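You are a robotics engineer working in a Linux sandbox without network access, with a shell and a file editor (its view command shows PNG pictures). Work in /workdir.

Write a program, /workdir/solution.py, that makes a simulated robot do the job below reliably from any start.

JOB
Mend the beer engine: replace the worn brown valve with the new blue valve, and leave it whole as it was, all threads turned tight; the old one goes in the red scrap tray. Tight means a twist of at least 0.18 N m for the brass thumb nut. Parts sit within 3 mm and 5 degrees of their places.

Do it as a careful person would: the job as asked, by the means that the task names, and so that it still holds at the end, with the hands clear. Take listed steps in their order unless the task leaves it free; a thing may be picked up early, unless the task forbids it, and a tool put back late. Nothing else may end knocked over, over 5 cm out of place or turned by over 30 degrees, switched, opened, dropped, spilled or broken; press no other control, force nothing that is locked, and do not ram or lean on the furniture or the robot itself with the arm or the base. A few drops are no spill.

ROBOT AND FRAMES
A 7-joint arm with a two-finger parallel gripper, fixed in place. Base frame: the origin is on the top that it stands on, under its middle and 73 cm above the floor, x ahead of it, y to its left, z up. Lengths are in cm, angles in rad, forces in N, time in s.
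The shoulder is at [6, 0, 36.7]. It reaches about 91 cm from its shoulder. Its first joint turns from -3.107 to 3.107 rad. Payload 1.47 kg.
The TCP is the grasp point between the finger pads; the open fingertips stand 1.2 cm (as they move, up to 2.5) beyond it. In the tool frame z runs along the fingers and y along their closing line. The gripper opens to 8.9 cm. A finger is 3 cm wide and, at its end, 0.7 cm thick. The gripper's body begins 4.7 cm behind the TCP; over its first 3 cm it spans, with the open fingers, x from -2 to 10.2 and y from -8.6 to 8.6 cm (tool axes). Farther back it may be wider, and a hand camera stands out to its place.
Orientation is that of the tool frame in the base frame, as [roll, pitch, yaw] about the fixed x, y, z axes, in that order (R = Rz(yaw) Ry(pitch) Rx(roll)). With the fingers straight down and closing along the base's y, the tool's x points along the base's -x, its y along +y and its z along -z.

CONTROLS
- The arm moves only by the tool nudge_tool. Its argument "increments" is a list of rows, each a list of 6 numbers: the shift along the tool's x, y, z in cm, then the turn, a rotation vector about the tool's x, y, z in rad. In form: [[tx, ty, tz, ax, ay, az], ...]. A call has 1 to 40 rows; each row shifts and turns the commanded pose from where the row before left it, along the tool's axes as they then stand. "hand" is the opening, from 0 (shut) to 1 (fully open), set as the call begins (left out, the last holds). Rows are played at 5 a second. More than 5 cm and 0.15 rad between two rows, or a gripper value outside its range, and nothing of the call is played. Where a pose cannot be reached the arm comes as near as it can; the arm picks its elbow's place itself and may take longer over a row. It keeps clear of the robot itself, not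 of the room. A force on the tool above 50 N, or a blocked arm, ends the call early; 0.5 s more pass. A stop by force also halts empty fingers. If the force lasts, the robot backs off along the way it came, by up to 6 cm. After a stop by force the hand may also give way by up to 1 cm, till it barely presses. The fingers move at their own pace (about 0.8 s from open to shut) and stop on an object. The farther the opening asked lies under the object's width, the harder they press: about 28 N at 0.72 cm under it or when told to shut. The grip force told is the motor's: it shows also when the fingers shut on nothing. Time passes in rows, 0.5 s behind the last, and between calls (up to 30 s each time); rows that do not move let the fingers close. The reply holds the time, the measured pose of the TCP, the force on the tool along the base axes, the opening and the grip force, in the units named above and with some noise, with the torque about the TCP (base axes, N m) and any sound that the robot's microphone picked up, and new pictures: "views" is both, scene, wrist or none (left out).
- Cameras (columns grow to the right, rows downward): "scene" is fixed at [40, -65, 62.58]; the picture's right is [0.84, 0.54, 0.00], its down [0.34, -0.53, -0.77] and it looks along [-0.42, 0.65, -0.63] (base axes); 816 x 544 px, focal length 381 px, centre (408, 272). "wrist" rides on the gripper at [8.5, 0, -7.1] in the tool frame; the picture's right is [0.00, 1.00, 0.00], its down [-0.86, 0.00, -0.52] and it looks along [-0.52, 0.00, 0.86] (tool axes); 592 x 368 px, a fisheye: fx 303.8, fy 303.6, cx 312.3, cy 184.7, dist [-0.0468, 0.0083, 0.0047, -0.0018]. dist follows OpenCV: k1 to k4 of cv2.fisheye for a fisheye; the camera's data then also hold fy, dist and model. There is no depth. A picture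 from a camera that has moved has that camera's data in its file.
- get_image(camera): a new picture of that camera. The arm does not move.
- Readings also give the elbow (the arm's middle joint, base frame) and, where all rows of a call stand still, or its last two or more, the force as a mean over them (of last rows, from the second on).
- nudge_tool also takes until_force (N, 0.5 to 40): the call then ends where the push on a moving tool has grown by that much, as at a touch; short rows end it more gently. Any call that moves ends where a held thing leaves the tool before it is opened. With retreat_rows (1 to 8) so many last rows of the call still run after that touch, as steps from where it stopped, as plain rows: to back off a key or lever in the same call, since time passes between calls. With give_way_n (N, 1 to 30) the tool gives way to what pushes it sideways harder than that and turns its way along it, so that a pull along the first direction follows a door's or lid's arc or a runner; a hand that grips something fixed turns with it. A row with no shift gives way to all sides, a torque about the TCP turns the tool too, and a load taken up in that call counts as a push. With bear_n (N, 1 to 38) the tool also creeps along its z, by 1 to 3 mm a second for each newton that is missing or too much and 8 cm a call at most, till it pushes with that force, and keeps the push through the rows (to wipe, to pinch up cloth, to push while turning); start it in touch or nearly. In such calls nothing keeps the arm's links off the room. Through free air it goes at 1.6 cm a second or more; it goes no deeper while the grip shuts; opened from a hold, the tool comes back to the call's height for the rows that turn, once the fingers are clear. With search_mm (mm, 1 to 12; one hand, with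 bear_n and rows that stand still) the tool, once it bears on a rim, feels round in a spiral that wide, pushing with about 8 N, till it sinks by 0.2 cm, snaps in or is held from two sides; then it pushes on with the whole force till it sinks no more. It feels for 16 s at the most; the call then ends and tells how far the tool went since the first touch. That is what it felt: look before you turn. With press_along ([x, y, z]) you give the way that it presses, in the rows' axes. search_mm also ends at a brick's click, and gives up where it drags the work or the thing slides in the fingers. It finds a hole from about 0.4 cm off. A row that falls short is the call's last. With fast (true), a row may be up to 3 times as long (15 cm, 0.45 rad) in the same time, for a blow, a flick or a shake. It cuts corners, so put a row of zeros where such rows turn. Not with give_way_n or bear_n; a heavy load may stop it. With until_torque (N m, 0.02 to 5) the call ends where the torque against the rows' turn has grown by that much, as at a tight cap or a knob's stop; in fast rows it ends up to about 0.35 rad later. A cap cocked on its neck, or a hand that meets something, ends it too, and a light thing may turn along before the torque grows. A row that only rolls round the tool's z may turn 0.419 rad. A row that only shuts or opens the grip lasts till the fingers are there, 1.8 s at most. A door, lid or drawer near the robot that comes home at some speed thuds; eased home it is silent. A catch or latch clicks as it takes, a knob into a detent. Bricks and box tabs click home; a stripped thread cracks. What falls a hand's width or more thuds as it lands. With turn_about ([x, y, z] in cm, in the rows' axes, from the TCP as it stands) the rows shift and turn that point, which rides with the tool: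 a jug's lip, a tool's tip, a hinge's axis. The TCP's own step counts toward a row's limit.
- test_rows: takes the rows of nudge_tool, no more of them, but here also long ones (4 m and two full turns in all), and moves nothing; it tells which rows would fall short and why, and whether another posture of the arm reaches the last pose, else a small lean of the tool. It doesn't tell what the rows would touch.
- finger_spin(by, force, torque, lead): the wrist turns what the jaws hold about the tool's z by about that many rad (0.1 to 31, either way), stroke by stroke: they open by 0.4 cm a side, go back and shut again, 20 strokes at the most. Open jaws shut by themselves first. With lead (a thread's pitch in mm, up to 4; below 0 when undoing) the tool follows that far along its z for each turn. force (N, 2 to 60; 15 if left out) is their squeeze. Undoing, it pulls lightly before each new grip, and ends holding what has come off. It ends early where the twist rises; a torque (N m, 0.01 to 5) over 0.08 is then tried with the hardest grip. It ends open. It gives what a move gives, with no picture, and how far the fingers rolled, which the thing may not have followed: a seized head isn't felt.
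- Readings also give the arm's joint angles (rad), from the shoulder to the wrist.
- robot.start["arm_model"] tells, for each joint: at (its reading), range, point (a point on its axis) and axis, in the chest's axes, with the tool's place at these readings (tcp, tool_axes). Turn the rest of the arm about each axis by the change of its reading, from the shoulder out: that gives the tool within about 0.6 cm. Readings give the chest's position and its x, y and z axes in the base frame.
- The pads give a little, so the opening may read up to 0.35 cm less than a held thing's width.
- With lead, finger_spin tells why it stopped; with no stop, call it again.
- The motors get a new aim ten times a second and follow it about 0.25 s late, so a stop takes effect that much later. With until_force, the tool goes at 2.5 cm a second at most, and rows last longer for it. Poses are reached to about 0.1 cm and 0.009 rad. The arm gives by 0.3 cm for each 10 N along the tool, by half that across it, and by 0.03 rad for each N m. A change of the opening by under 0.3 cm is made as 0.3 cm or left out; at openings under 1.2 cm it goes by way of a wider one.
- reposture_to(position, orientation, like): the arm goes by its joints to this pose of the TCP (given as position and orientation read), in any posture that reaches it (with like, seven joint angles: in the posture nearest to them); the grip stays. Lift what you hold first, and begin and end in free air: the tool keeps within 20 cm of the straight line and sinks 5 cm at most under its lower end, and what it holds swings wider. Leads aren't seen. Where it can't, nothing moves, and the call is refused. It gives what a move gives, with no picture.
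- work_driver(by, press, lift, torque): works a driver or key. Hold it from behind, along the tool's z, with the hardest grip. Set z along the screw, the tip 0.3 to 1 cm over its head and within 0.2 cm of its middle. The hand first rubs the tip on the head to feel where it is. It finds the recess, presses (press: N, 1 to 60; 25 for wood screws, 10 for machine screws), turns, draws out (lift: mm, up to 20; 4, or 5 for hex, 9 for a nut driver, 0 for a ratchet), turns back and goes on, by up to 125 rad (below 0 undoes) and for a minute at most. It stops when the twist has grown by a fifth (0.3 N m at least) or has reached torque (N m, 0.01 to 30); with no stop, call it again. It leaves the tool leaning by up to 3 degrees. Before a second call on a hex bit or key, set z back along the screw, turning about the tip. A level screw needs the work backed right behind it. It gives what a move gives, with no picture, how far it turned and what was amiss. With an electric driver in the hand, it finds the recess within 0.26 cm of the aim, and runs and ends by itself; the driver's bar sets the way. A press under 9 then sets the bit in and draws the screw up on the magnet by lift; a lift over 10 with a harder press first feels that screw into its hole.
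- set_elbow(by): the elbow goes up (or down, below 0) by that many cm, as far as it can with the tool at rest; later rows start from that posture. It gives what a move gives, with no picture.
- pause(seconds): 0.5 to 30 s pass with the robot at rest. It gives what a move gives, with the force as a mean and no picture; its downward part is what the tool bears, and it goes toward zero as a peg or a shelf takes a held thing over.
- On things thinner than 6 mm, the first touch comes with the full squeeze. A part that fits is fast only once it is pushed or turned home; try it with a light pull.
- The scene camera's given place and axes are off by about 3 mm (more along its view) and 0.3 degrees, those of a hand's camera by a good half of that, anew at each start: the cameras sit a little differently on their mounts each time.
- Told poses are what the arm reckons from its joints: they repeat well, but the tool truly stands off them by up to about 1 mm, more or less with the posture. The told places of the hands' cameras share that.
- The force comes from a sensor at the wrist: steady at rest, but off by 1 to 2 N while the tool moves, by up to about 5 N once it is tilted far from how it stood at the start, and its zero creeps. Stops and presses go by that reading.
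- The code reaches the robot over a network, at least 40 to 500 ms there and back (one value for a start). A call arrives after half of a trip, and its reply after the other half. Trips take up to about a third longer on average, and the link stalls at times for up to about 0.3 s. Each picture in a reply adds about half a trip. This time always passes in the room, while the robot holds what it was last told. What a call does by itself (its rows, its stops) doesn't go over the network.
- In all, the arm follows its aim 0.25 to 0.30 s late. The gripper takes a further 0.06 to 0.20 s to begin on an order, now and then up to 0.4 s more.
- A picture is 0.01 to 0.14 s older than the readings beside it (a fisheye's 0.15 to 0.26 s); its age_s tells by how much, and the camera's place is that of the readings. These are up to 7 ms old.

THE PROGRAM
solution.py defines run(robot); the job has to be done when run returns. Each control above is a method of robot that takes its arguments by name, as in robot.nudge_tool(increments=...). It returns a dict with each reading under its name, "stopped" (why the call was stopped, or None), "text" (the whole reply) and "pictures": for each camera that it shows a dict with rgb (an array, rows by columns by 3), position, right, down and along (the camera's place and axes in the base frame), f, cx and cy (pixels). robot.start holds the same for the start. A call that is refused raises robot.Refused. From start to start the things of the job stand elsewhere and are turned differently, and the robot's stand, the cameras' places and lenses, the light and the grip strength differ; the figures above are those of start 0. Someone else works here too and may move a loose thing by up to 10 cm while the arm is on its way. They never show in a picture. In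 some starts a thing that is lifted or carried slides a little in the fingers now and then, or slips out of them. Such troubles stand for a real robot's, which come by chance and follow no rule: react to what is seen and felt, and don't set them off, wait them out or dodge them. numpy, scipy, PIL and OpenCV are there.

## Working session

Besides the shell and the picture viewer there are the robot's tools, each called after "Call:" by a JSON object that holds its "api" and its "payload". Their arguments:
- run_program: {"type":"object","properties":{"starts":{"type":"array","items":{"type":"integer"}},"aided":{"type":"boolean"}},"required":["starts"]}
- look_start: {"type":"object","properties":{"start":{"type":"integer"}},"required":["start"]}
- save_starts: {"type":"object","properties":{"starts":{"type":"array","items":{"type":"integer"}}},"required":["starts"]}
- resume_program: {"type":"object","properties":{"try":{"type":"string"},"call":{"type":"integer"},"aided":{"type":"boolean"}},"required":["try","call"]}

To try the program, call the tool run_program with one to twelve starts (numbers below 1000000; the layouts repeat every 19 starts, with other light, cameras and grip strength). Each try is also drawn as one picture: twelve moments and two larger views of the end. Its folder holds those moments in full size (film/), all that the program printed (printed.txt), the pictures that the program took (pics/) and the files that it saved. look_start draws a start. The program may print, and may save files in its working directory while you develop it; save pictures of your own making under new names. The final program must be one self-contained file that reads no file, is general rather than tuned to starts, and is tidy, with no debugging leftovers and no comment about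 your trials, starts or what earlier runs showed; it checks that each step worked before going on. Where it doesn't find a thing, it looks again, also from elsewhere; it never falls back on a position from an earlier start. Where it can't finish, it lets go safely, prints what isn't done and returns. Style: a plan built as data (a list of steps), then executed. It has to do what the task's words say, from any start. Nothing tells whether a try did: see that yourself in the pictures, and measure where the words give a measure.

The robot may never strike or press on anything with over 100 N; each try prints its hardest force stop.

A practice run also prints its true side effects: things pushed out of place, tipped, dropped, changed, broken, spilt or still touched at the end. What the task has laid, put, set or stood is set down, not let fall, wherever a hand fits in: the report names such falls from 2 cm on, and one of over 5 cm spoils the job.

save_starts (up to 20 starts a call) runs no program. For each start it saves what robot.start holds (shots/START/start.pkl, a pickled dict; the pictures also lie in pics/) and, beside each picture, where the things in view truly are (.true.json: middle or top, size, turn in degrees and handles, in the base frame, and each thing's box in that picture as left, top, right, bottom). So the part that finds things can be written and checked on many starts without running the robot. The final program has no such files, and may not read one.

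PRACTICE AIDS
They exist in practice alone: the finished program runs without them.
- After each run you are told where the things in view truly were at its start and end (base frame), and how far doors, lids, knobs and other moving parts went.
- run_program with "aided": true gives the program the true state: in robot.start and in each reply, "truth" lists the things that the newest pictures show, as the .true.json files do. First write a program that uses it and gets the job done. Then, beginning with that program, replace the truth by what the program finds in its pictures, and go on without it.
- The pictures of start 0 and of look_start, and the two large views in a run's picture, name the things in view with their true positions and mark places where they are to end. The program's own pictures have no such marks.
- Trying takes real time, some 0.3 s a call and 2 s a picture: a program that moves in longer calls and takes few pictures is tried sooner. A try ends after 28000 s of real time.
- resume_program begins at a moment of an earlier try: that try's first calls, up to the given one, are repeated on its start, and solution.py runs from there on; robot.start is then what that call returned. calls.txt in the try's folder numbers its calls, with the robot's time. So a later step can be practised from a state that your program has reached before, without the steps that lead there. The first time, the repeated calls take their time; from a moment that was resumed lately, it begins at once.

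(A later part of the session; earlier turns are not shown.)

```bash
cd /workdir && cat src/arm.py; sed -n 1,260p src/job.py
```

```text
# ---------------------------------------------------------------- the arm

FULL_OPENING = 8.89
PAD_MIDDLE = 1.5                # the pads bear this far beyond the TCP
WRIST = 24.7                    # the wrist's middle lies this far behind the TCP
WRIST_SWING = 2.6               # the camera's side may point this far off straight outward


def tool_axes(yaw, lean=0.0):
    """Fingers down with the camera's side toward `yaw`; a lean tips the wrist toward that side."""
    x, z = np.cos(lean) * heading(yaw) - np.sin(lean) * UP, -np.sin(lean) * heading(yaw) - np.cos(lean) * UP
    return np.column_stack([x, np.cross(z, x), z])


def outward(place):
    return bearing(place[:2] - SHOULDER[:2])


def wrist_at(place, axes):
    return place - WRIST * axes[:, 2]


def within_reach(place, axes):
    """Whether the wrist stays clear of the arm's own shoulder and of the end of its roll."""
    wrist = wrist_at(place, axes)
    return 23.0 < apart(wrist, SHOULDER) < 66.0 and abs(wrap(bearing(axes[:, 0]) - outward(wrist))) < WRIST_SWING


def fingertips(opening):
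    """How far beyond the TCP the fingers end."""
    return np.interp(opening, [2.8, 5.6, 8.9], [2.53, 2.2, 1.2])


def hand_blocks(opening):
    """The hand as blocks that reach back along the tool: (least x, greatest x, half width, foremost z)."""
    tip, jaw = fingertips(opening), opening / 2
    return [(-1.5, 1.5, jaw + 1.2, tip), (-1.7, 1.7, jaw + 2.9, tip - 2.6), (-2.0, 2.0, 6.0 + 0.3 * opening, -2.3),
            (-2.0, 3.8, 5.3, -4.3), (-5.6, 0.0, 1.9, -8.0), (3.7, 8.5, 1.5, -8.8), (7.0, 10.9, 1.5, -6.4),
            (-5.0, 5.0, 5.0, -12.0)]


def nearby(points, place, axes):
    return points[np.abs(points[:, :2] - place[:2]).max(1) < 15 + 18 * np.hypot(*axes[2, :2])]


def gap_to(points, blocks):
    """The least gap between points in the tool's axes and blocks that ride with it."""
    (x, y, z), (x0, x1, width, front) = points.T[..., None], np.array(blocks).T
    return float(np.maximum(np.maximum(x0 - x, x - x1), np.maximum(np.abs(y) - width, z - front)).min(initial=5.0))


def clearance(points, place, axes, blocks):
    """The least gap between the points of things and the blocks as the tool comes straight down to a pose."""
    points = nearby(points, place, axes)
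    if abs(axes[2, 0]) > 0.05:
        points = np.concatenate([points[points[:, 2] > drop] - drop * UP for drop in range(0, 14, 2)])
    return gap_to((points - place) @ axes, blocks)


def hang(axes, blocks):
    """How far the blocks reach down below the TCP."""
    x0, x1, width, front = np.array(blocks).T
    down = -axes[2]
    return float((np.maximum(x0 * down[0], x1 * down[0]) + width * abs(down[1]) + front * down[2]).max())


def headroom(points, place, axes, blocks, gap):
    """The least height of the TCP over a place that leaves a gap between the blocks and the points or the bench."""
    x, y, z = ((nearby(points, place, axes) - at_height(place, 0)) @ axes).T[..., None]
    x0, x1, width, front = np.array(blocks).T
    sin, cos = -axes[2, 0] or 1e-9, -axes[2, 2]
    enters, leaves = np.sort([(x0 - gap - x) / sin, (x1 + gap - x) / sin], axis=0)
    leaves = np.minimum(leaves, (front + gap - z) / cos)
    return float(leaves[(np.abs(y) < width + gap) & (enters < leaves)].max(initial=hang(axes, blocks) + gap))


def path_through(stations, step):
    """Poses along a way through stations, each [reach, azimuth, height, the tool's swing off outward, lean]."""
    path = []
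    for start, end in zip(stations, stations[1:]):
        change = end - start
        length = np.linalg.norm([change[0], change[1] * max(start[0], end[0]), change[2]])
        count = int(max(length / step, np.hypot(change[1] + change[3], change[4]) / 0.13)) + 1
        path += [(SHOULDER + reach * heading(azimuth) + z * UP, tool_axes(azimuth + swing, lean))
                 for reach, azimuth, z, swing, lean in np.linspace(start, end, count + 1)[1:]]
    return path


class Arm:
    """Moves the tool between poses. Rows carry on from the commanded pose, so that is kept as the aim."""

    def __init__(self, robot):
        self.robot, self.reading = robot, robot.start
        self.opening = self.width
        self.mount = np.zeros(6)
        self.aim, self.aim_axes = self.place, self.axes

    place = property(lambda self: np.array(self.reading["position"], float))
    axes = property(lambda self: Rotation.from_euler("xyz", self.reading["orientation"]).as_matrix())
    yaw = property(lambda self: bearing(self.aim_axes[:, 0]))
    lean = property(lambda self: float(np.arcsin(-self.aim_axes[2, 0])))
    width = property(lambda self: self.reading["width"])
    force = property(lambda self: np.array(self.reading.get("mean force", self.reading["wrist_force"]), float))
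    twist = property(lambda self: self.reading["ft_torque"][2])

    def rows_for(self, path):
        """The rows that lead along a path of (place, axes), and the pose that they end at once they are rounded."""
        rows, place, axes = [], self.aim, self.aim_axes
        for next_place, next_axes in path:
            shift = np.round(axes.T @ (next_place - place), 2)
            spin = np.round(Rotation.from_matrix(axes.T @ next_axes).as_rotvec(), 3)
            rows.append([*shift.tolist(), *spin.tolist()])
            place, axes = place + axes @ shift, axes @ turn(spin)
        return rows, place, axes

    def can_reach(self, over, place, axes):
        """Asks the robot whether the tool can go across to over a pose, and down to it."""
        path = path_through([self.station(), self.station(over, bearing(axes[:, 0]))], 5.0)[::-3][::-1]
        rows = self.rows_for(path + [(over, axes), (place, axes)])[0]
        return "every row is in reach" in self.robot.test_rows(increments=rows)["text"]

    def follow(self, path, rest=0, **options):
        """Plays a path of (place, axes). False if a force, a twist or the arm's reach cut it short."""
        path = path + [path[-1] if path else (self.aim, self.aim_axes)] * rest
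        while path:
            rows, place, axes = self.rows_for(path[:40])
            self.reading = self.robot.nudge_tool(increments=rows, **options)
            if self.reading["stopped"] or "out of reach" in self.reading["text"]:
                self.aim, self.aim_axes = self.place, self.axes
                return False
            self.aim, self.aim_axes, path = place, axes, path[40:]
        return True

    def line(self, place, axes=None, step=3.0, rest=0, **options):
        spin = Rotation.from_matrix(self.aim_axes.T @ (self.aim_axes if axes is None else axes)).as_rotvec()
        count = int(max(np.linalg.norm(place - self.aim) / step, np.linalg.norm(spin) / 0.14)) + 1
        return self.follow([(self.aim + (place - self.aim) * s, self.aim_axes @ turn(spin * s))
                            for s in np.arange(1, count + 1) / count], rest, **options)

    def to_height(self, z, step=3.0, **options):
        """Straight up or down. False if it was stopped on the way."""
        aim, axes = self.aim, self.aim_axes
        arrived = self.line(at_height(aim, z), step=step, **options)
        if not arrived and self.reading["stopped"]:
            self.aim, self.aim_axes = at_height(aim, self.place[2]), axes
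        return arrived

    def level(self):
        """Takes out a sideways tilt, so that the jaws close level."""
        return abs(self.aim_axes[2, 1]) < 0.04 or self.line(self.aim, tool_axes(self.yaw, self.lean))

    def station(self, place=None, yaw=0.0, lean=0.0):
        """The aim as a station; or a pose as one that is reached without passing the end of the wrist's roll."""
        azimuth = outward(self.aim)
        if place is None:
            roll = self.reading["joint angles"][6]
            return np.array([apart(self.aim, SHOULDER), azimuth, self.aim[2],
                             wrap(self.yaw - azimuth + roll) - roll, self.lean])
        return np.array([apart(place, SHOULDER), azimuth + wrap(outward(place) - azimuth), place[2],
                         wrap(yaw - outward(place)), lean])

    def swing_to(self, swing):
        """How far the tool has to roll to point this far off outward."""
        return swing - self.station()[3]

    def go_round(self, place, yaw, lean=0.0, **options):
        """Moves round the arm's base to a pose."""
        return self.follow(path_through([self.station(), self.station(place, yaw, lean)], 3.0), **options)

    def roll(self, angle, rise=0.0, step=0.41, **options):
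        """Turns the upright tool about its own axis, anticlockwise from above."""
        aim, yaw, count = self.aim, self.yaw, int(abs(angle) / step) + 1
        arrived = self.follow([(aim + rise * s * UP, tool_axes(yaw + angle * s))
                               for s in np.arange(1, count + 1) / count], **options)
        if not arrived:
            self.aim, self.aim_axes = at_height(aim, self.place[2]), tool_axes(self.yaw)
        return arrived

    def settle(self, place, axes=None, within=0.025):
        """Goes to a pose and works off what the joints' friction leaves over."""
        axes = self.aim_axes if axes is None else axes
        if not self.line(place, axes, rest=1):
            return False
        for _ in range(4):
            miss, tilt = place - self.place, Rotation.from_matrix(axes @ self.axes.T)
            if np.linalg.norm(miss) < within and tilt.magnitude() < within / 8:
                break
            if not self.line(self.aim + miss, tilt.as_matrix() @ self.aim_axes, rest=1):
                return False
        self.aim, self.aim_axes = place, axes
        return True

    def jaws(self, opening):
        """Opens or shuts the fingers and waits until they stand."""
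        self.opening = opening
        self.follow([], 1, hand=min(opening / FULL_OPENING, 1.0))
        for _ in range(4):
            before = self.width
            if abs(before - opening) < 0.2 or self.reading["grasp_force"] > 10:
                break
            self.follow([], 1)
            if abs(self.width - before) < 0.05:
                break

    def straighten_elbow(self):
        """Brings an elbow that has wandered sideways back over the line from shoulder to tool."""
        joints = self.reading["joint angles"]
        if abs(joints[2]) > 0.25 and apart(self.aim, SHOULDER) > 24 and abs(self.lean) < 0.35:
            azimuth = outward(self.aim)
            like = [azimuth, joints[1], 0.0, joints[3], 0.0, joints[5], float(wrap(azimuth - self.yaw))]
            orientation = Rotation.from_matrix(self.aim_axes).as_euler("xyz").tolist()
            try:
                self.reading = self.robot.reposture_to(position=self.aim.tolist(), orientation=orientation, like=like)
            except self.robot.Refused:
                pass

    def look(self):
        return View(self.robot.get_image(camera="wrist")["pictures"]["wrist"], self.mount)


# ---------------------------------------------------------------- the job

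SEEN = 0.42                     # a likeness above this counts as the thing
FAINT = 0.33                    # one above this does if nothing better turns up
TIGHT = 0.28                    # N m to which the nuts are done up
STROKE = 2.3                    # a nut is turned from this far on one side of outward to as far on the other
STACK = ("near nut", "far nut", "top plate", "piston", "barrel")    # in the order in which they come off
YAWS = np.arange(-18, 18) * np.pi / 18
LEANS = sorted(np.r_[np.arange(-11, 7) / 10, 0.65], key=abs)        # at which the hand still clears the bench
PROBES = [np.zeros(3)] + [radius * heading(2 * np.pi * k / count)
                          for radius, count in ((0.08, 6), (0.16, 12), (0.25, 16)) for k in range(count)]


def tip_toward(pose, yaw):
    """How far a thing's top is tipped toward a heading."""
    axis = axes_of(pose)[:, 2]
    return float(np.arctan2(axis @ heading(yaw), axis[2]))


def way_down(kind, upright, tip):
    """(lean of the tool, tip of the part) for putting down, as near to standing as the hand can, a part that was
    picked up at a tip and that would stand with the tool at a lean of `upright`."""
    for new_tip in (0.0, kind.on_side, -kind.on_side, tip):
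        lean = wrap(upright + new_tip)
        if min(LEANS) - 0.1 < lean < max(LEANS) + 0.1:
            break
    return float(np.clip(lean, min(LEANS), max(LEANS))), new_tip


def grip_place(kind, pose, yaw, lean):
    """Where the TCP is in a grip that keeps the fingers off the ground, as the part lies and once it is put down."""
    def least(angle):
        return 0.15 + 1.5 * abs(np.sin(angle)) + (fingertips(kind.width) - PAD_MIDDLE) * np.cos(angle)

    tip = tip_toward(pose, yaw)
    next_lean, next_tip = way_down(kind, lean - tip, tip)
    along = min(kind.grip - PAD_MIDDLE, kind.height - 0.6) if next_tip else max(kind.grip - PAD_MIDDLE, least(next_lean))
    pads = placed(along * UP, pose)
    pads[2] = max(pads[2], placed(shape(kind), pose)[:, 2].min() + least(lean))
    return pads - PAD_MIDDLE * tool_axes(yaw, lean)[:, 2]


def grip_lines(kind):
    """The lines along which jaws can shut on a part, in its own axes: (middle, direction, width, spare depth)."""
    for radius, low, high in kind.body:
        count = int((high - low) / 2) + 1
        for z in low + (np.arange(count) + 0.5) * (high - low) / count:
            yield from ((z * UP, way, 2 * radius, 0.6) for way in heading(YAWS))
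        if high < FULL_OPENING:
            yield from ((high / 2 * UP, way, high, radius - 0.3) for way in (UP, -UP))
    if kind.slab:
        _, y, z = kind.slab
        yield from ((np.array([x, 0, z / 2]), np.array([0, side, 0]), 2 * y, 0.9) for x in (-3, 0, 3) for side in (1, -1))


def any_grips(kind, pose, points):
    """(cost, place, axes, the kind with that grip's widths) for grips from any slant, coming in along the tool."""
    own = placed(shape(kind), pose)
    points = points[np.linalg.norm(points - middle(kind, pose), axis=1) < 28]
    for centre, way, width, depth in grip_lines(kind):
        centre, y = placed(centre, pose), axes_of(pose) @ way
        z = unit(y[2] * y - UP)
        taken = replace(kind, width=width, opening=min(width + 1.3, FULL_OPENING),
                        squeeze=max(width - kind.width + kind.squeeze, 0))
        blocks = hand_blocks(taken.opening)
        for lean, back, aside in product(np.arange(-7, 8) / 10, np.arange(0, depth + 0.01, 0.3), (0, -0.7, 0.7)):
            axes = np.column_stack([np.cross(y, z), y, z]) @ turn([0, lean, 0])
            place = centre + axes @ [aside, 0, 1.0 - back - fingertips(width)]
            if axes[2, 2] > -0.75 or place[2] - hang(axes, blocks) < own[:, 2].min() + 0.1 or not within_reach(place, axes):
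                continue
            local = (own - place) @ axes
            if gap_to(local[(np.abs(local[:, 1]) > width / 2 + 0.15) | (local[:, 2] < -3.8)], blocks) > 0.2:
                gap = gap_to((points - place) @ axes, blocks)
                slant, lever = np.arccos(min(-axes[2, 2], 1)), apart(centre, middle(kind, pose))
                cost = (0.6 * slant + 0.3 * back / depth + 0.3 * abs(aside) + 0.04 * lever
                        - min(gap, 1.2) - 2 * min(gap, 0) - (taken.opening - width))
                if gap > -0.5:
                    yield cost, place, axes, taken


@dataclass
class Hold:
    """A thing in the hand."""
    thing: Thing
    kind: Kind                  # with the widths of this grip
    foot: np.ndarray            # in the tool's axes
    axes: np.ndarray            # in the tool's axes
    lean: float                 # of the tool when the thing is upright, or when it lies as it lay if `tip` is None
    tip: float = None           # of the thing as it was picked up
    seen: np.ndarray = None     # where the picture put the foot when it was last known
    balked: bool = False        # whether it has met something on being put down

    @property
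    def block(self):
        """The block that it fills, with a margin beyond it for sliding."""
        x, y, z = (shape(self.kind) @ self.axes.T + self.foot).T
        return x.min(), x.max(), np.abs(y).max(), z.max() + 1.0

    def yaw_for(self, pose):
        return bearing(axes_of(pose) @ self.axes[0])


class Job:
    def __init__(self, robot):
        self.robot, self.arm = robot, Arm(robot)
        self.frame = self.bench = self.hold = None
        self.views, self.things, self.homes = [], {}, {}
        self.rebuilding = self.jolted = False

    # ---- getting about

    def obstacles(self, *but):
        others = [placed(shape(thing.kind), thing.pose) for thing in self.things.values()
                  if thing.pose is not None and thing not in but]
        return np.concatenate([self.bench.fixtures] + others)

    def travel(self, place, yaw, lean=0.0, opening=None):
        """Takes the empty hand up and across to over a place."""
        arm, points = self.arm, self.obstacles()
        blocks = hand_blocks(max(arm.width, opening or 0))
        path = path_through([arm.station(), arm.station(place, yaw, lean)], 1.0)
        z = max(place[2], 19.0, *(headroom(points, *pose, blocks, 1.4) for pose in path))
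        self.rise(z)
        arm.straighten_elbow()
        options = {} if opening is None else {"hand": opening / FULL_OPENING}
        self.expect(arm.go_round(at_height(place, z), yaw, lean, **options), "the arm cannot get across")

    def carry(self, place, yaw, lean=0.0):
        """Takes the held thing over a place, never below it, keeping it low and well inside the bench's edge."""
        arm, points = self.arm, self.obstacles()
        blocks = hand_blocks(arm.width) + [self.hold.block]

        def laid_out(stations):
            path = [(arm.aim, arm.aim_axes)] + path_through([station * [1, 1, 0, 1, 1] for station in stations], 1.0)
            least = np.array([max(headroom(points, *pose, blocks, 1.0),
                                  19.0 * (apart(wrist_at(*pose), SHOULDER) < 22.5)) for pose in path])
            least[0], least[-1] = max(least[0], arm.aim[2]), max(least[-1], place[2])
            rows = np.arange(len(path))
            heights = (least - 2.0 * np.maximum(np.abs(rows - rows[:, None]) - 1, 0)).max(1)
            fall, edge = heights - blocks[-1][3], self.bench.edge_from(np.array([point for point, _ in path]))
            cost = np.sum(1 + (fall / 3) ** 2 + 2 * np.maximum(6 + 1.2 * fall - edge, 0))
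            return cost, [(at_height(point, z), axes) for (point, axes), z in zip(path, heights)]

        order = 1 if apart(arm.aim, self.frame) < apart(place, self.frame) else -1
        ways = [placed(np.array(way), self.frame) for x in (-14, -7, 0, 7, 14) for y in (-11, -8, -5, 5, 8, 11)
                for way in ([(x, y, 0)], [(0, y, 0), (x, y, 0)][::order])[:2 if x else 1]]
        attitudes = {(round(arm.yaw, 2), round(arm.lean, 2)), (round(wrap(yaw), 2), round(lean, 2))}
        detours = [[arm.station(corner, *attitude) for corner in way] for way in ways for attitude in attitudes
                   if all(within_reach(corner, tool_axes(*attitude)) for corner in way)]
        path = min((laid_out([arm.station(), *via, arm.station(place, yaw, lean)]) for via in [[]] + detours),
                   key=lambda way: way[0])[1]
        note('carry', len(path), np.array([p[2] - self.hold.foot[2] for p, _ in path[::3]]))  #D
        self.rise(path[0][0][2])
        arrived = arm.follow(path[1:])
        self.check_hold()
        return arrived

    def expect(self, went_well, complaint):
        self.check_hold()
        if not went_well:
            raise Trouble(complaint)

    def rise(self, z):
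        if self.arm.aim[2] < z - 0.1:
            self.expect(self.arm.to_height(z, 1.5 if self.hold else 3.0), "the arm cannot rise")
        self.expect(self.arm.level(), "the hand cannot be set level")

    def sink(self, z):
        """Down through what should be free air; False if something is in the way."""
        return self.arm.to_height(z, 1.0, until_force=4)

    def view_from(self, place, yaw):
        if self.bench:
            self.travel(place, yaw, opening=FULL_OPENING)
            place = at_height(place, max(place[2], headroom(self.obstacles(), place, tool_axes(yaw),
                                                            hand_blocks(FULL_OPENING), 1.4)))
        self.expect(self.arm.go_round(place, yaw, rest=2), "the arm cannot get to a viewpoint")
        return self.arm.look()

    # ---- finding the engine and its surroundings

    def find_engine(self):
        arm = self.arm
        self.rise(34.0)
        start, views = arm.aim, [View(picture) for picture in self.robot.start["pictures"].values()]
        for swing in (None, -2.4, -1.2, 0.0, 1.2, 2.4):
            if swing is not None:
                views.append(self.view_from(start, outward(start) + swing))
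            for place, yaw in engine_guesses(views, SHOULDER, 62):
                facing = np.clip(wrap(bearing(start - place) - outward(start)), -WRIST_SWING, WRIST_SWING)
                views.append(self.view_from(start, outward(start) + facing))
                if self.sight_nuts(views[-1], place, 0.3):
                    return
        raise Trouble("the engine is not to be seen")

    def sight_nuts(self, view, near, least):
        """Sets the engine's frame from a view if that shows two nuts the right way apart near a place."""
        place, yaw = engine_guesses([view], near, 12, 1)[0]
        nuts = [locate(view, NUT, pose_at(place + side * ROD_X * heading(yaw), NUT.home), 1.0) for side in (-1, 1)]
        note('sight', place, yaw, [(n[0][:2], n[1]) for n in nuts])  #D
        if min(score for _, score in nuts) < least or abs(apart(nuts[0][0], nuts[1][0]) - 2 * ROD_X) > 0.5:
            return False
        self.set_frame(nuts[0][0], nuts[1][0])
        return True

    def set_frame(self, one, other):
        near, far = sorted((one[:2], other[:2]), key=lambda place: apart(place, SHOULDER))
        self.frame = pose_at((near + far) / 2, 0, bearing(far - near))
        self.homes = {"near nut": near, "far nut": far}

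    def measure_engine(self):
        """Looks at the nuts from all round, which tells both where they are and how the camera sits."""
        arm = self.arm
        self.view_from(at_height(self.frame, arm.aim[2]), self.frame[3])
        arm.straighten_elbow()
        if not self.sight_nuts(self.view_from(at_height(self.frame, 27), self.frame[3]), self.frame, SEEN):
            raise Trouble("the engine is not where it was seen")
        centre, straight = at_height(self.frame, 0), outward(self.frame)
        close = [self.view_from(centre + 18.5 * UP, straight + swing) for swing in (2.2, 1.1, 0.0, -1.1, -2.2)]
        self.rise(32.0)
        self.views = [self.view_from(centre + 32 * UP, self.frame[3] + swing) for swing in (-np.pi / 2, np.pi / 2, 0.0)]
        for _ in range(2):
            arm.mount, nuts = calibrate(close, self.views, list(self.homes.values()))
            self.set_frame(*nuts)
        self.views += close
        note('mount', arm.mount, 'frame', self.frame)  #D

    def survey_bench(self):
        self.things = {name: Thing(name, kind, pose_at(self.homes.get(name, self.frame), kind.home, self.frame[3]))
                       for name, kind in (("near nut", NUT), ("far nut", NUT), ("top plate", PLATE), ("piston", PISTON),
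                                          ("barrel", BARREL), ("old valve", OLD_VALVE))}
        along = heading(self.frame[3])
        beyond = min(26.0, 62 - apart(self.frame, SHOULDER))
        self.views.append(self.view_from(at_height(self.frame, 32) + beyond * along, self.frame[3]))
        self.bench = Bench(self.frame, self.views)
        for name, kind in (("new valve", NEW_VALVE), ("tray", TRAY)):
            self.things[name] = Thing(name, kind)
            self.seek(self.things[name], self.frame, 45, self.views)
        note('leaflet', self.bench.leaflet, [(t.name, t.pose) for t in self.things.values()][-2:])  #D

    def viewpoints(self, near):
        """(place, yaw) of the hand for looking at a place from several sides, and then at the bench round it."""
        x, y, _ = self.bench.local(at_height(near, 0))
        for ahead, swing in ((4, 0.0), (0, 1.7), (0, -1.7), (18, 0.0), (-12, 0.0), (18, 1.7), (-12, -1.7)):
            place = placed(np.array([x + ahead, np.clip(y, -6, 6), 27.0]), self.frame)
            reach = apart(place, SHOULDER)
            place += heading(outward(place)) * (np.clip(reach, 25, 62) - reach)
            yield place, outward(place) + swing

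    def seek(self, thing, near, half, views=()):
        """Finds a coloured thing that stands on the bench: in the views at hand, else in new ones from all round."""
        def best_of(some):
            return max(((pose, score) for view in some for pose, score in sightings(view, thing.kind, near, half)
                        if not self.bench.behind_leaflet(self.bench.local(pose[:3]))),
                       key=lambda sighting: sighting[1], default=(None, 0.0))

        thing.pose, thing.last, (pose, score) = None, near, best_of(views)
        for viewpoint in self.viewpoints(near):
            if score > 0.62:
```

```bash
cd /workdir && sed -n 261,680p src/job.py
```

```text
                break
            pose, score = max((pose, score), best_of([self.view_from(*viewpoint)]), key=lambda sighting: sighting[1])
        note('seek', thing.name, pose, score)  #D
        if score < 0.52:
            raise Trouble(f"the {thing.name} is not to be seen standing on the bench")
        thing.pose = pose

    def resting_places(self, thing, near, half):
        """Places near a point on which a part may have come to rest: the bench, the engine, or its own seat."""
        kind, plate = thing.kind, self.things["top plate"].pose
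        places = lattice(near, half, 0.25 if kind.paint else 0.5, 0.3).reshape(-1, 3)
        places = places[~self.bench.behind_leaflet(self.bench.local(places))]
        for pose, z in [(self.frame, BLOCK_TOP)] + [(plate, PLATE.slab[2])] * (plate is not None):
            over = (np.abs((places - pose[:3]) @ axes_of(pose))[:, :2] < [6.0, 3.1]).all(1) & (places[:, 2] == 0.3)
            places = np.concatenate([places, places[over] + (pose[2] + z - 0.3) * UP])
        seats = [at_height(home, z) for home in (self.homes.values() if kind is NUT else [self.frame])
                 for z in np.arange(kind.home, kind.free, 0.4) if apart(home, near) < half + 1]
        return np.array([*places, *seats]).reshape(-1, 3)

    def credit(self, thing, pose):
        """How far a match is to be believed: less if it runs into something, or is upside down and so hides detail."""
        kind = thing.kind
        alike = [other for other in self.things.values()
                 if other.pose is not None and {kind, other.kind} <= {NUT, OLD_VALVE}]
        if any(np.linalg.norm(middle(other.kind, other.pose) - middle(kind, pose)) < 1.6 + self.at_home(other)
               for other in alike):
            return 0.0
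        clashes = within(kind, (self.obstacles() - pose[:3]) @ axes_of(pose), 0.5).any() and not self.at_home(thing, pose)
        sunk = np.clip(-0.2 - placed(shape(kind), pose)[:, 2].min(), 0, 0.4)
        return (0.7 if clashes else 1.0 - 0.75 * sunk) * (0.9 if axes_of(pose)[2, 2] < -0.9 else 1.0)

    def make_out(self, thing, views, near, half):
        """(likeness, pose), best first, for a lost part near a place."""
        kind, places = thing.kind, self.resting_places(thing, near, half)
        if kind.paint:
            around = disc_points(0.7, 1.0) + places[:, None]
            places = places[sum(painted(view, kind.paint[0], around).mean(1) > 0.25 for view in views) >= 2]
        found = fallen_poses(views, kind, places, lambda pose: self.credit(thing, pose)) if len(places) else []
        return sorted(found, key=lambda each: -each[0])

    def search(self, thing):
        """Finds a part however it lies: from high up, first near where it was last. Each find is checked from close."""
        kind, views, checked, finds = thing.kind, [], [], []
        thing.pose, thing.last = None, thing.last if thing.pose is None else thing.pose
        viewpoints = list(self.viewpoints(thing.last))
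        for some, half, enough in ((viewpoints[:3], 14, SEEN), (viewpoints[3:], 30, FAINT)):
            views += [self.view_from(*viewpoint) for viewpoint in some]
            for score, pose in self.make_out(thing, views, thing.last, half):
                centre = middle(kind, pose)
                if score < FAINT or len(checked) >= len(views) or any(apart(centre, other) < 2 for other in checked):
                    continue
                note('guess', thing.name, score, pose, truth(thing.name, centre))  #D
                checked.append(centre)
                finds += self.make_out(thing, self.views_round(kind, centre), centre, 1.5)[:1]
                note('checked', finds[-1:], finds and truth(thing.name, middle(kind, finds[-1][1])))  #D
                if finds and finds[-1][0] > SEEN:
                    break
            score, pose = max(finds, key=lambda find: find[0], default=(0, None))
            if score > enough:
                thing.pose = self.squared(thing, pose)
                return
        raise Trouble(f"the {thing.name} is not to be found")

    def views_round(self, kind, centre):
        reach = apart(centre, SHOULDER)
        place = centre + heading(outward(centre)) * (np.clip(reach, 25, 64) - reach) + (7 + 1.2 * kind.size) * UP
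        return [self.view_from(place, outward(place) + swing) for swing in (-2.1, 0.0, 2.1)]

    def squared(self, thing, pose):
        """A pose that is as good as upright made exactly so, and put on the bench or its seat if it is that near."""
        kind = thing.kind
        if np.hypot(*pose[4:]) * kind.size > 0.45:
            return pose
        levels = [0.0] if not self.at_home(thing, pose) else [NUT_RESTS if kind is NUT else kind.home]
        z = next((level for level in levels if abs(level - pose[2]) < 0.33), pose[2])
        return pose_at(middle(kind, pose), z, pose[3])

    def home_of(self, thing):
        return self.homes.get(thing.name, self.frame)

    def at_home(self, thing, pose=None):
        """Whether a thing is on or in its own seat of the engine."""
        pose = thing.pose if pose is None else pose
        return stands(pose) and pose[2] > 1.0 and apart(pose, self.home_of(thing)) < 0.6

    def scrapped(self, thing):
        tray = self.things["tray"]
        x, y, z = (middle(thing.kind, thing.pose) - tray.pose[:3]) @ axes_of(tray.pose)
        return thing.kind is OLD_VALVE and abs(x) < TRAY.slab[0] - 1 and abs(y) < TRAY.slab[1] - 1 and z < 2.2

    @staticmethod
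    def on_bench(thing):
        return not (thing.pose[2] or thing.pose[4:].any())

    # ---- choosing grips and places

    def engine_yaw(self, kind):
        """Along the tie rods; for a valve a little off, so that the camera sees past the rod."""
        return self.frame[3] + 0.24 * (kind in VALVES)

    def best_grip(self, kind, pose, points, yaws, leans=(0.0,), room=0.8, limit=np.inf):
        """(cost, yaw, lean) of the grip with most room and least turn and lean; if none costs under `limit`, that."""
        best = (limit, 0.0, 0.0)
        for lean in leans:
            for yaw in yaws:
                tip = tip_toward(pose, yaw)
                next_lean, next_tip = way_down(kind, lean - tip, tip)
                cost = (2 * abs(wrap(yaw - self.frame[3])) + sum(40 * abs(a) + 20 * a * a for a in (lean, next_lean))
                        + 8 * bool(lean) + 200 * abs(next_tip) + 200 * abs(wrap(lean - tip + next_tip - next_lean)))
                if cost >= best[0]:
                    continue
                place, axes, blocks = self.hand_at(kind, pose, yaw, lean)
                gap = clearance(points, place, axes, blocks) if within_reach(place, axes) else 0.0
                cost += 4 * max(2.0 - gap, 0) ** 2
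                if gap > room and cost < best[0] and (abs(lean) < 0.35 or self.arm.can_reach(place + 8 * UP, place, axes)):
                    best = (cost, yaw, lean)
        return best

    def usual_grip(self, kind, pose, points, room, limit=np.inf):
        """Like `best_grip`, of all those with level jaws from which the part can be stood up."""
        axis = axes_of(pose)[:, 2]
        if kind.slab:
            yaws = pose[3] + np.array([0, np.pi])
        else:
            yaws = self.frame[3] + YAWS if abs(axis[2]) > 0.97 else bearing(axis) + np.array([0, np.pi])
        return self.best_grip(kind, pose, points, yaws, LEANS, room, limit)

    def choose_grip(self, thing):
        """(yaw, lean) of the hand for a part, or None if there is no room. A barrel may be stood on either end."""
        kind, poses = thing.kind, [thing.pose]
        if self.at_home(thing):
            return self.engine_yaw(kind), 0.0
        if is_patch(kind, thing.pose):
            poses.append(pose_of(placed(kind.height * UP, thing.pose), axes_of(thing.pose) * [1, -1, -1]))
        grips = [self.usual_grip(kind, pose, self.obstacles(thing), 0.3) for pose in poses]
        cost, yaw, lean = min(grips)
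        note('grip', thing.name, cost, wrap(yaw - outward(thing.pose)), lean)  #D
        thing.pose = poses[grips.index(min(grips))]
        return (yaw, lean) if cost < np.inf else None

    def choose_any_grip(self, thing):
        """(run-up, place, axes, kind) of the best grip in reach that is unlike those that have failed."""
        shunned = list(thing.failed)
        for _, place, axes, kind in sorted(any_grips(thing.kind, thing.pose, self.obstacles(thing)), key=lambda grip: grip[0]):
            if any(np.linalg.norm(place - other) < 1.5 and np.abs(axes - others).max() < 0.2 for other, others in shunned):
                continue
            run_up = place + axes[:, 2] * max(18 - place[2], 5) / axes[2, 2]
            if self.arm.can_reach(run_up, place, axes):
                note('any', thing.name, _, 'w', kind.width, 'down', axes[2], self.bench.local(place), len(shunned))  #D
                return run_up, place, axes, kind
            shunned.append((place, axes))
            if len(shunned) > 40:
                break
        raise Trouble(f"there is no room to grip the {thing.name}")

    @staticmethod
    def hand_at(kind, pose, yaw, lean=0.0):
        return grip_place(kind, pose, yaw, lean), tool_axes(yaw, lean), hand_blocks(kind.opening)

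    def choose_parking(self, thing, lean=0.0):
        """A pose on the bench for the held part. Those still in the engine get places too, the bulkiest first."""
        parts = [self.things[name] for name in STACK]
        later = [part for part in parts if part.pose is not None and self.at_home(part) and not self.rebuilding]
        valve, tray = self.things["new valve"], self.things["tray"]
        fixed = np.concatenate([self.bench.fixtures, placed(shape(TRAY), tray.pose)])
        hands = [self.hand_at(kind, pose_at(self.frame, kind.home), self.engine_yaw(kind)) for kind in (BARREL, OLD_VALVE)]
        if valve.pose is not None and self.on_bench(valve):
            for pose in (valve.pose, pose_at(tray.pose, TRAY_FLOOR)):
                grip = self.best_grip(NEW_VALVE, pose, fixed, self.frame[3] + YAWS, LEANS, room=0.4)[1:]
                hands.append(self.hand_at(NEW_VALVE, pose, *grip))
        everyone = sorted(later + [thing], key=lambda part: -part.kind.bulk)
        lane = [self.hand_at(BARREL, pose_at(placed(np.array([0, y, 0]), self.frame), 5.5), self.frame[3])
                for y in (-7, 7) if later]
        for queue, room, ways in ((everyone, 0.8, lane), (everyone, 0.8, []), (everyone, 0.4, []), ([thing], 0.4, [])):
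            planned = {}
            for part in queue:
                earlier = STACK[:STACK.index(part.name)] if part in later else ()
                shapes = {name: placed(shape(self.things[name].kind), pose) for name, pose in planned.items()}
                there = [self.obstacles(part, *(self.things[name] for name in earlier))]
                there += [points for name, points in shapes.items() if name in earlier]
                after = [self.hand_at(self.things[name].kind, pose, pose[3]) for name, pose in planned.items()
                         if name not in earlier]
                pose = self.free_pose(part.kind, np.concatenate(there), np.concatenate(there + list(shapes.values())),
                                      hands + ways + after, lean * (part is thing), room)
                if pose is None:
                    break
                if part is thing:
                    note('park', thing.name, self.bench.local(pose[:3]), wrap(pose[3] - self.frame[3]), len(planned), room)  #D
                    return pose
                planned[part.name] = pose
        raise Trouble(f"there is no room on the bench for the {thing.name}")

    def handy_places(self, kind, taken, reaches=(28, 56)):
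        """(cost, place) on bare bench, cheapest first: near the engine, in easy reach, with room, far from the edge."""
        places = placed(lattice([0, 0], 42, 0.7).reshape(-1, 3), self.frame)
        reach = np.linalg.norm(places - SHOULDER, axis=1)
        spare = np.minimum(self.bench.room_at(places), KDTree(taken[:, :2]).query(places[:, :2])[0] - 0.4) - kind.radius
        costs = (0.2 * np.linalg.norm(places - self.frame[:3], axis=1) + 0.7 * np.maximum(reaches[0] - reach, 0)
                 + np.maximum(reach - reaches[1], 0) + 1.5 * np.maximum(3.0 - spare, 0)
                 + 0.06 * kind.size * np.maximum(16 - self.bench.edge_from(places), 0))
        usable = np.flatnonzero((spare > 0.8) & (reach > 24) & (reach < 66))
        return [(costs[k], places[k]) for k in usable[np.argsort(costs[usable])]]

    def gap_round(self, kind, pose, taken):
        """The room that a part would have all round; none if it would not be on bare bench."""
        own = placed(shape(kind), pose)
        x, y, _ = ((own - pose[:3]) @ tool_axes(pose[3])).T
        gap = clearance(taken, at_height(pose, 0), tool_axes(pose[3]), [(x.min(), x.max(), np.abs(y).max(), 9.0)])
        return gap * (self.bench.room_at(own).min() > 0.8)

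    def can_put(self, pose, lean, points, room):
        """Whether the hand gets to where it puts the held part down."""
        axes = tool_axes(self.hold.yaw_for(pose), lean)
        place = self.tool_for(pose, pose[2], axes)
        return (within_reach(place, axes) and clearance(points, place, axes, hand_blocks(self.hold.kind.opening)) > room
                and (abs(lean) < 0.35 or self.arm.can_reach(place + 8 * UP, place, axes)))

    def free_pose(self, kind, there, taken, hands, lean, room):
        """The handiest pose on bare bench with the part off `taken` and out of `hands`, and its grip off `there`."""
        least, best = np.inf, None
        for place_cost, place in self.handy_places(kind, taken, (28 + 8 * abs(lean), 56)):
            if place_cost + 1.0 >= least:
                break
            for turned in sorted(YAWS[::3], key=abs):
                pose = pose_at(place, 0, self.frame[3] + turned)
                gap = self.gap_round(kind, pose, taken) if place_cost + 2 * abs(turned) < least else 0
                cost = place_cost + self.best_grip(kind, pose, there, [pose[3]], room=room)[0] if gap else np.inf
                if cost >= least:
                    continue
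                gap = min(gap, *(clearance(placed(shape(kind), pose), *hand) for hand in hands))
                cost += 2 * max(2.5 - gap, 0)
                if gap > room + 0.4 and cost < least and (not lean or self.can_put(pose, lean, there, 1.2 * room)):
                    least, best = cost, pose
        return best

    def choose_laying(self, lean):
        """A pose on the bench for the held part with the tool at a lean, from which a usual grip gets on with it."""
        kind, points = self.hold.thing.kind, self.obstacles()
        places = self.handy_places(kind, points, (34, 54))[::4]
        for room, (_, place), yaw in product((1.0, 0.5), places, self.frame[3] + np.array(sorted(YAWS[::3], key=abs))):
            pose = resting(kind, place, tool_axes(yaw, lean) @ self.hold.axes)
            limit = 200 * max(np.hypot(*pose[4:]), 1.0)
            if (self.gap_round(kind, pose, points) > 1.5 * room and self.can_put(pose, lean, points, room)
                    and self.usual_grip(kind, pose, points, room, limit)[0] < limit):
                note('lay', self.bench.local(pose[:3]), pose[3:], room)  #D
                return pose
        raise Trouble(f"there is no room on the bench to turn the {self.hold.thing.name} over")

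    def choose_tray_spot(self):
        """Where in the tray the hand can set a valve down, and with what lean."""
        tray, points, best = self.things["tray"].pose, self.obstacles(), (np.inf, None, 0.0)
        yaws = tray[3] + np.arange(8) * np.pi / 4
        for offset in sorted(lattice([0, 0], 3, 1.0).reshape(-1, 3), key=np.linalg.norm):
            pose, off_middle = pose_at(placed(offset, tray), TRAY_FLOOR), np.linalg.norm(offset)
            limit = best[0] - off_middle
            cost, yaw, lean = self.best_grip(OLD_VALVE, pose, points, yaws, [a for a in LEANS if abs(a) < 0.35], 0.4, limit)
            if cost < limit:
                best = (cost + off_middle, pose_at(pose, TRAY_FLOOR, yaw), lean)
        if best[1] is None:
            raise Trouble("the hand cannot get into the tray")
        return best[1:]

    # ---- taking hold and letting go

    def close_in(self, thing, yaw, lean):
        """Brings the open fingers round a thing. False if it is not there any more."""
        arm, kind = self.arm, thing.kind
        axes = tool_axes(yaw, lean)
        top = placed(shape(kind), thing.pose)[:, 2].max()
        if self.at_home(thing) and kind in (PLATE, NUT):
            top = max(top, PISTON.home + PISTON.height - 1.0)
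        self.travel(at_height(grip_place(kind, thing.pose, yaw, lean), top + 4.0), yaw, lean, kind.opening)
        for z, half in ((top + 4.0, 1.5), (None, 0.5)):
            place = grip_place(kind, thing.pose, yaw, lean)
            place = place if z is None else at_height(place, z)
            if not (arm.line(at_height(place, arm.aim[2]), axes) and self.sink(place[2]) and arm.settle(place, axes, 0.05)):
                return False
            if thing.pose[4:].any():
                continue
            pose, score = locate(arm.look(), kind, thing.pose, half)
            note('see', thing.name, pose, score, 'moved', (pose - thing.pose)[:2], truth(thing.name, pose))  #D
            if score < (SEEN if z and self.on_bench(thing) else 0.25):
                return False
            if z or apart(pose, thing.pose) > 0.25:
                thing.pose = pose
                if kind.slab:
                    yaw = pose[3] + np.pi * round((yaw - pose[3]) / np.pi)
                    axes = tool_axes(yaw, lean)
        return arm.settle(grip_place(kind, thing.pose, yaw, lean), axes)

    def reach_for(self, thing):
        for attempt in range(6):
            grip = self.choose_grip(thing)
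            if grip is None or (attempt == 3 and not self.at_home(thing)):
                self.pull_clear(thing)
            elif self.close_in(thing, *grip):
                return
            else:
                self.rise(19.0)
                if not self.at_home(thing):
                    self.search(thing)
        raise Trouble(f"the fingers cannot get round the {thing.name}")

    def pull_clear(self, thing):
        """Takes a part that is hemmed in from whatever slant is open, and lays it down where there is room."""
        arm = self.arm
        run_up, place, axes, kind = self.choose_any_grip(thing)
        self.travel(run_up, bearing(axes[:, 0]), opening=kind.opening)
        near = place - 4 * axes[:, 2]
        there = (arm.line(run_up, axes) and arm.line(near, axes, 1.0, until_force=6) and arm.settle(near, axes, 0.05)
                 and arm.line(place, axes, 0.3, until_force=6))
        if not (there and self.grip(kind)):
            note('missed', there, arm.width, arm.place - place, truth(thing.name, middle(kind, thing.pose)))  #D
            thing.failed += ((place, axes),)
            arm.jaws(kind.opening)
            arm.line(run_up, axes, 1.5)
            return self.search(thing)
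        self.hold = Hold(thing, kind, (thing.pose[:3] - arm.place) @ arm.axes, arm.axes.T @ axes_of(thing.pose), arm.lean)
        thing.pose, thing.last = None, thing.pose
        blocks, level = hand_blocks(arm.width) + [self.hold.block], tool_axes(arm.yaw, arm.lean)
        out = next((point for point in np.linspace(place, run_up, 12)[1:]
                    if headroom(self.obstacles(), point, level, blocks, 0.5) < point[2]), run_up)
        self.expect(arm.line(out, axes, 0.5, until_force=10), f"the {thing.name} is caught")
        self.rise(out[2])
        self.park()

    def gripping(self, kind):
        return abs(self.arm.width - kind.width) < 0.3 and self.arm.reading["grasp_force"] > 5

    def grip(self, kind):
        """Shuts the fingers on a thing that is between them."""
        self.arm.jaws(kind.squeeze)
        return self.gripping(kind)

    def register(self, thing):
        """Notes how a thing that has just been gripped lies in the hand."""
        arm = self.arm
        foot = (thing.pose[:3] - arm.place) @ arm.axes * [1, 0, 1]
        tip = tip_toward(thing.pose, arm.yaw)
        upright = round(arm.lean - tip, 2)
        self.hold = Hold(thing, thing.kind, foot, tool_axes(0.0, upright).T, upright, tip)
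        thing.pose, thing.last = None, thing.pose
        if abs(tip) < 0.25:
            self.hold.seen = self.foot_seen(0.3)[0]
        note('hold', thing.name, foot, self.hold.lean, 'seen', self.hold.seen, 'w', arm.width, truth_in_hand(thing.name))  #D

    def pick_up(self, thing):
        for _ in range(3):
            self.reach_for(thing)
            if self.grip(thing.kind):
                self.register(thing)
                return self.draw_out()
            self.arm.jaws(thing.kind.opening)
            if not self.at_home(thing):
                self.search(thing)
        raise Trouble(f"the {thing.name} cannot be gripped")

    def draw_out(self):
        """Lifts a held part that is in its seat straight out of it, stopping if it catches."""
        thing = self.hold.thing
        pose, kind = self.held_pose(), thing.kind
        if self.at_home(thing, pose) and pose[2] < kind.free:
            drawn = self.arm.to_height(kind.free + self.hold.foot[2], 0.5, until_force=40 if kind in VALVES else 10)
            self.expect(drawn, f"the {thing.name} is caught")

    def held_pose(self):
        arm, hold = self.arm, self.hold
        return pose_of(arm.place + arm.axes @ hold.foot, arm.axes @ hold.axes)

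    def foot_seen(self, play):
        """Where the picture shows the held thing's foot, in the tool's axes, and its likeness."""
        arm, kind = self.arm, self.hold.thing.kind
        view, pose = arm.look(), self.held_pose()
        shifts = np.arange(-play, 0.3, 0.04)[:, None] * axes_of(pose)[:, 2]
        pose[:3] += shifts[likeness(view, kind, pose, shifts).argmax()]
        pose = refine([view], kind, pose, [0.1, 0.1, 0.2, 0, 0, 0])
        return (pose[:3] - arm.place) @ arm.axes, float(likeness(view, kind, pose)[0])

    def check_hold(self):
        """A slide in the fingers eases the grip only for a moment; if it stays slack, the thing has gone."""
        if self.hold and not self.gripping(self.hold.kind):
            self.arm.follow([], 3)
            thing = self.hold.thing
            if not self.gripping(self.hold.kind):
                thing.last, self.hold = self.held_pose(), None
                self.jolted |= apart(thing.last, self.frame) < 12
                raise Trouble(f"the {thing.name} slipped out of the fingers")

    def track_hold(self):
        """Looks whether the held thing has slid in the fingers, and allows for it."""
        self.check_hold()
        hold = self.hold
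        if hold.seen is None:
            return
        seen, score = self.foot_seen(3.0)
        slid = seen - hold.seen
        note('track', hold.thing.name, 'slid', slid, score, truth_in_hand(hold.thing.name))  #D
        if score > 0.25 and np.linalg.norm(slid) > 0.1:
            hold.foot, hold.seen = hold.foot + slid * [abs(slid[0]) > 0.08, 0, 1], seen

    def tool_for(self, place, z, axes):
        """Where the TCP is when the held thing's foot is at a place and height."""
        return at_height(place, z) - axes @ self.hold.foot

    def let_go(self, pose):
        thing = self.hold.thing
        self.arm.jaws(self.hold.kind.opening)
        self.hold, thing.pose = None, pose
        self.rise(max(placed(shape(thing.kind), pose)[:, 2].max() + 4.0, self.arm.aim[2] + 1.0))

    def set_down(self, pose, lean):
        """Puts the held thing on the level surface at a pose. If it meets that too soon twice, it sits askew."""
        arm, hold, yaw = self.arm, self.hold, self.hold.yaw_for(pose)
        thing, axes = hold.thing, tool_axes(yaw, lean)
        over = self.tool_for(pose, pose[2] + 2.0, axes)
        free = self.carry(over, yaw, lean) and self.sink(over[2])
        arm.follow([], 1)
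        self.track_hold()
        level = self.tool_for(pose, pose[2], axes)[2]
        free = free and self.sink(level + 0.5) and arm.to_height(level - 1.2, 0.12, until_force=2.5)
```

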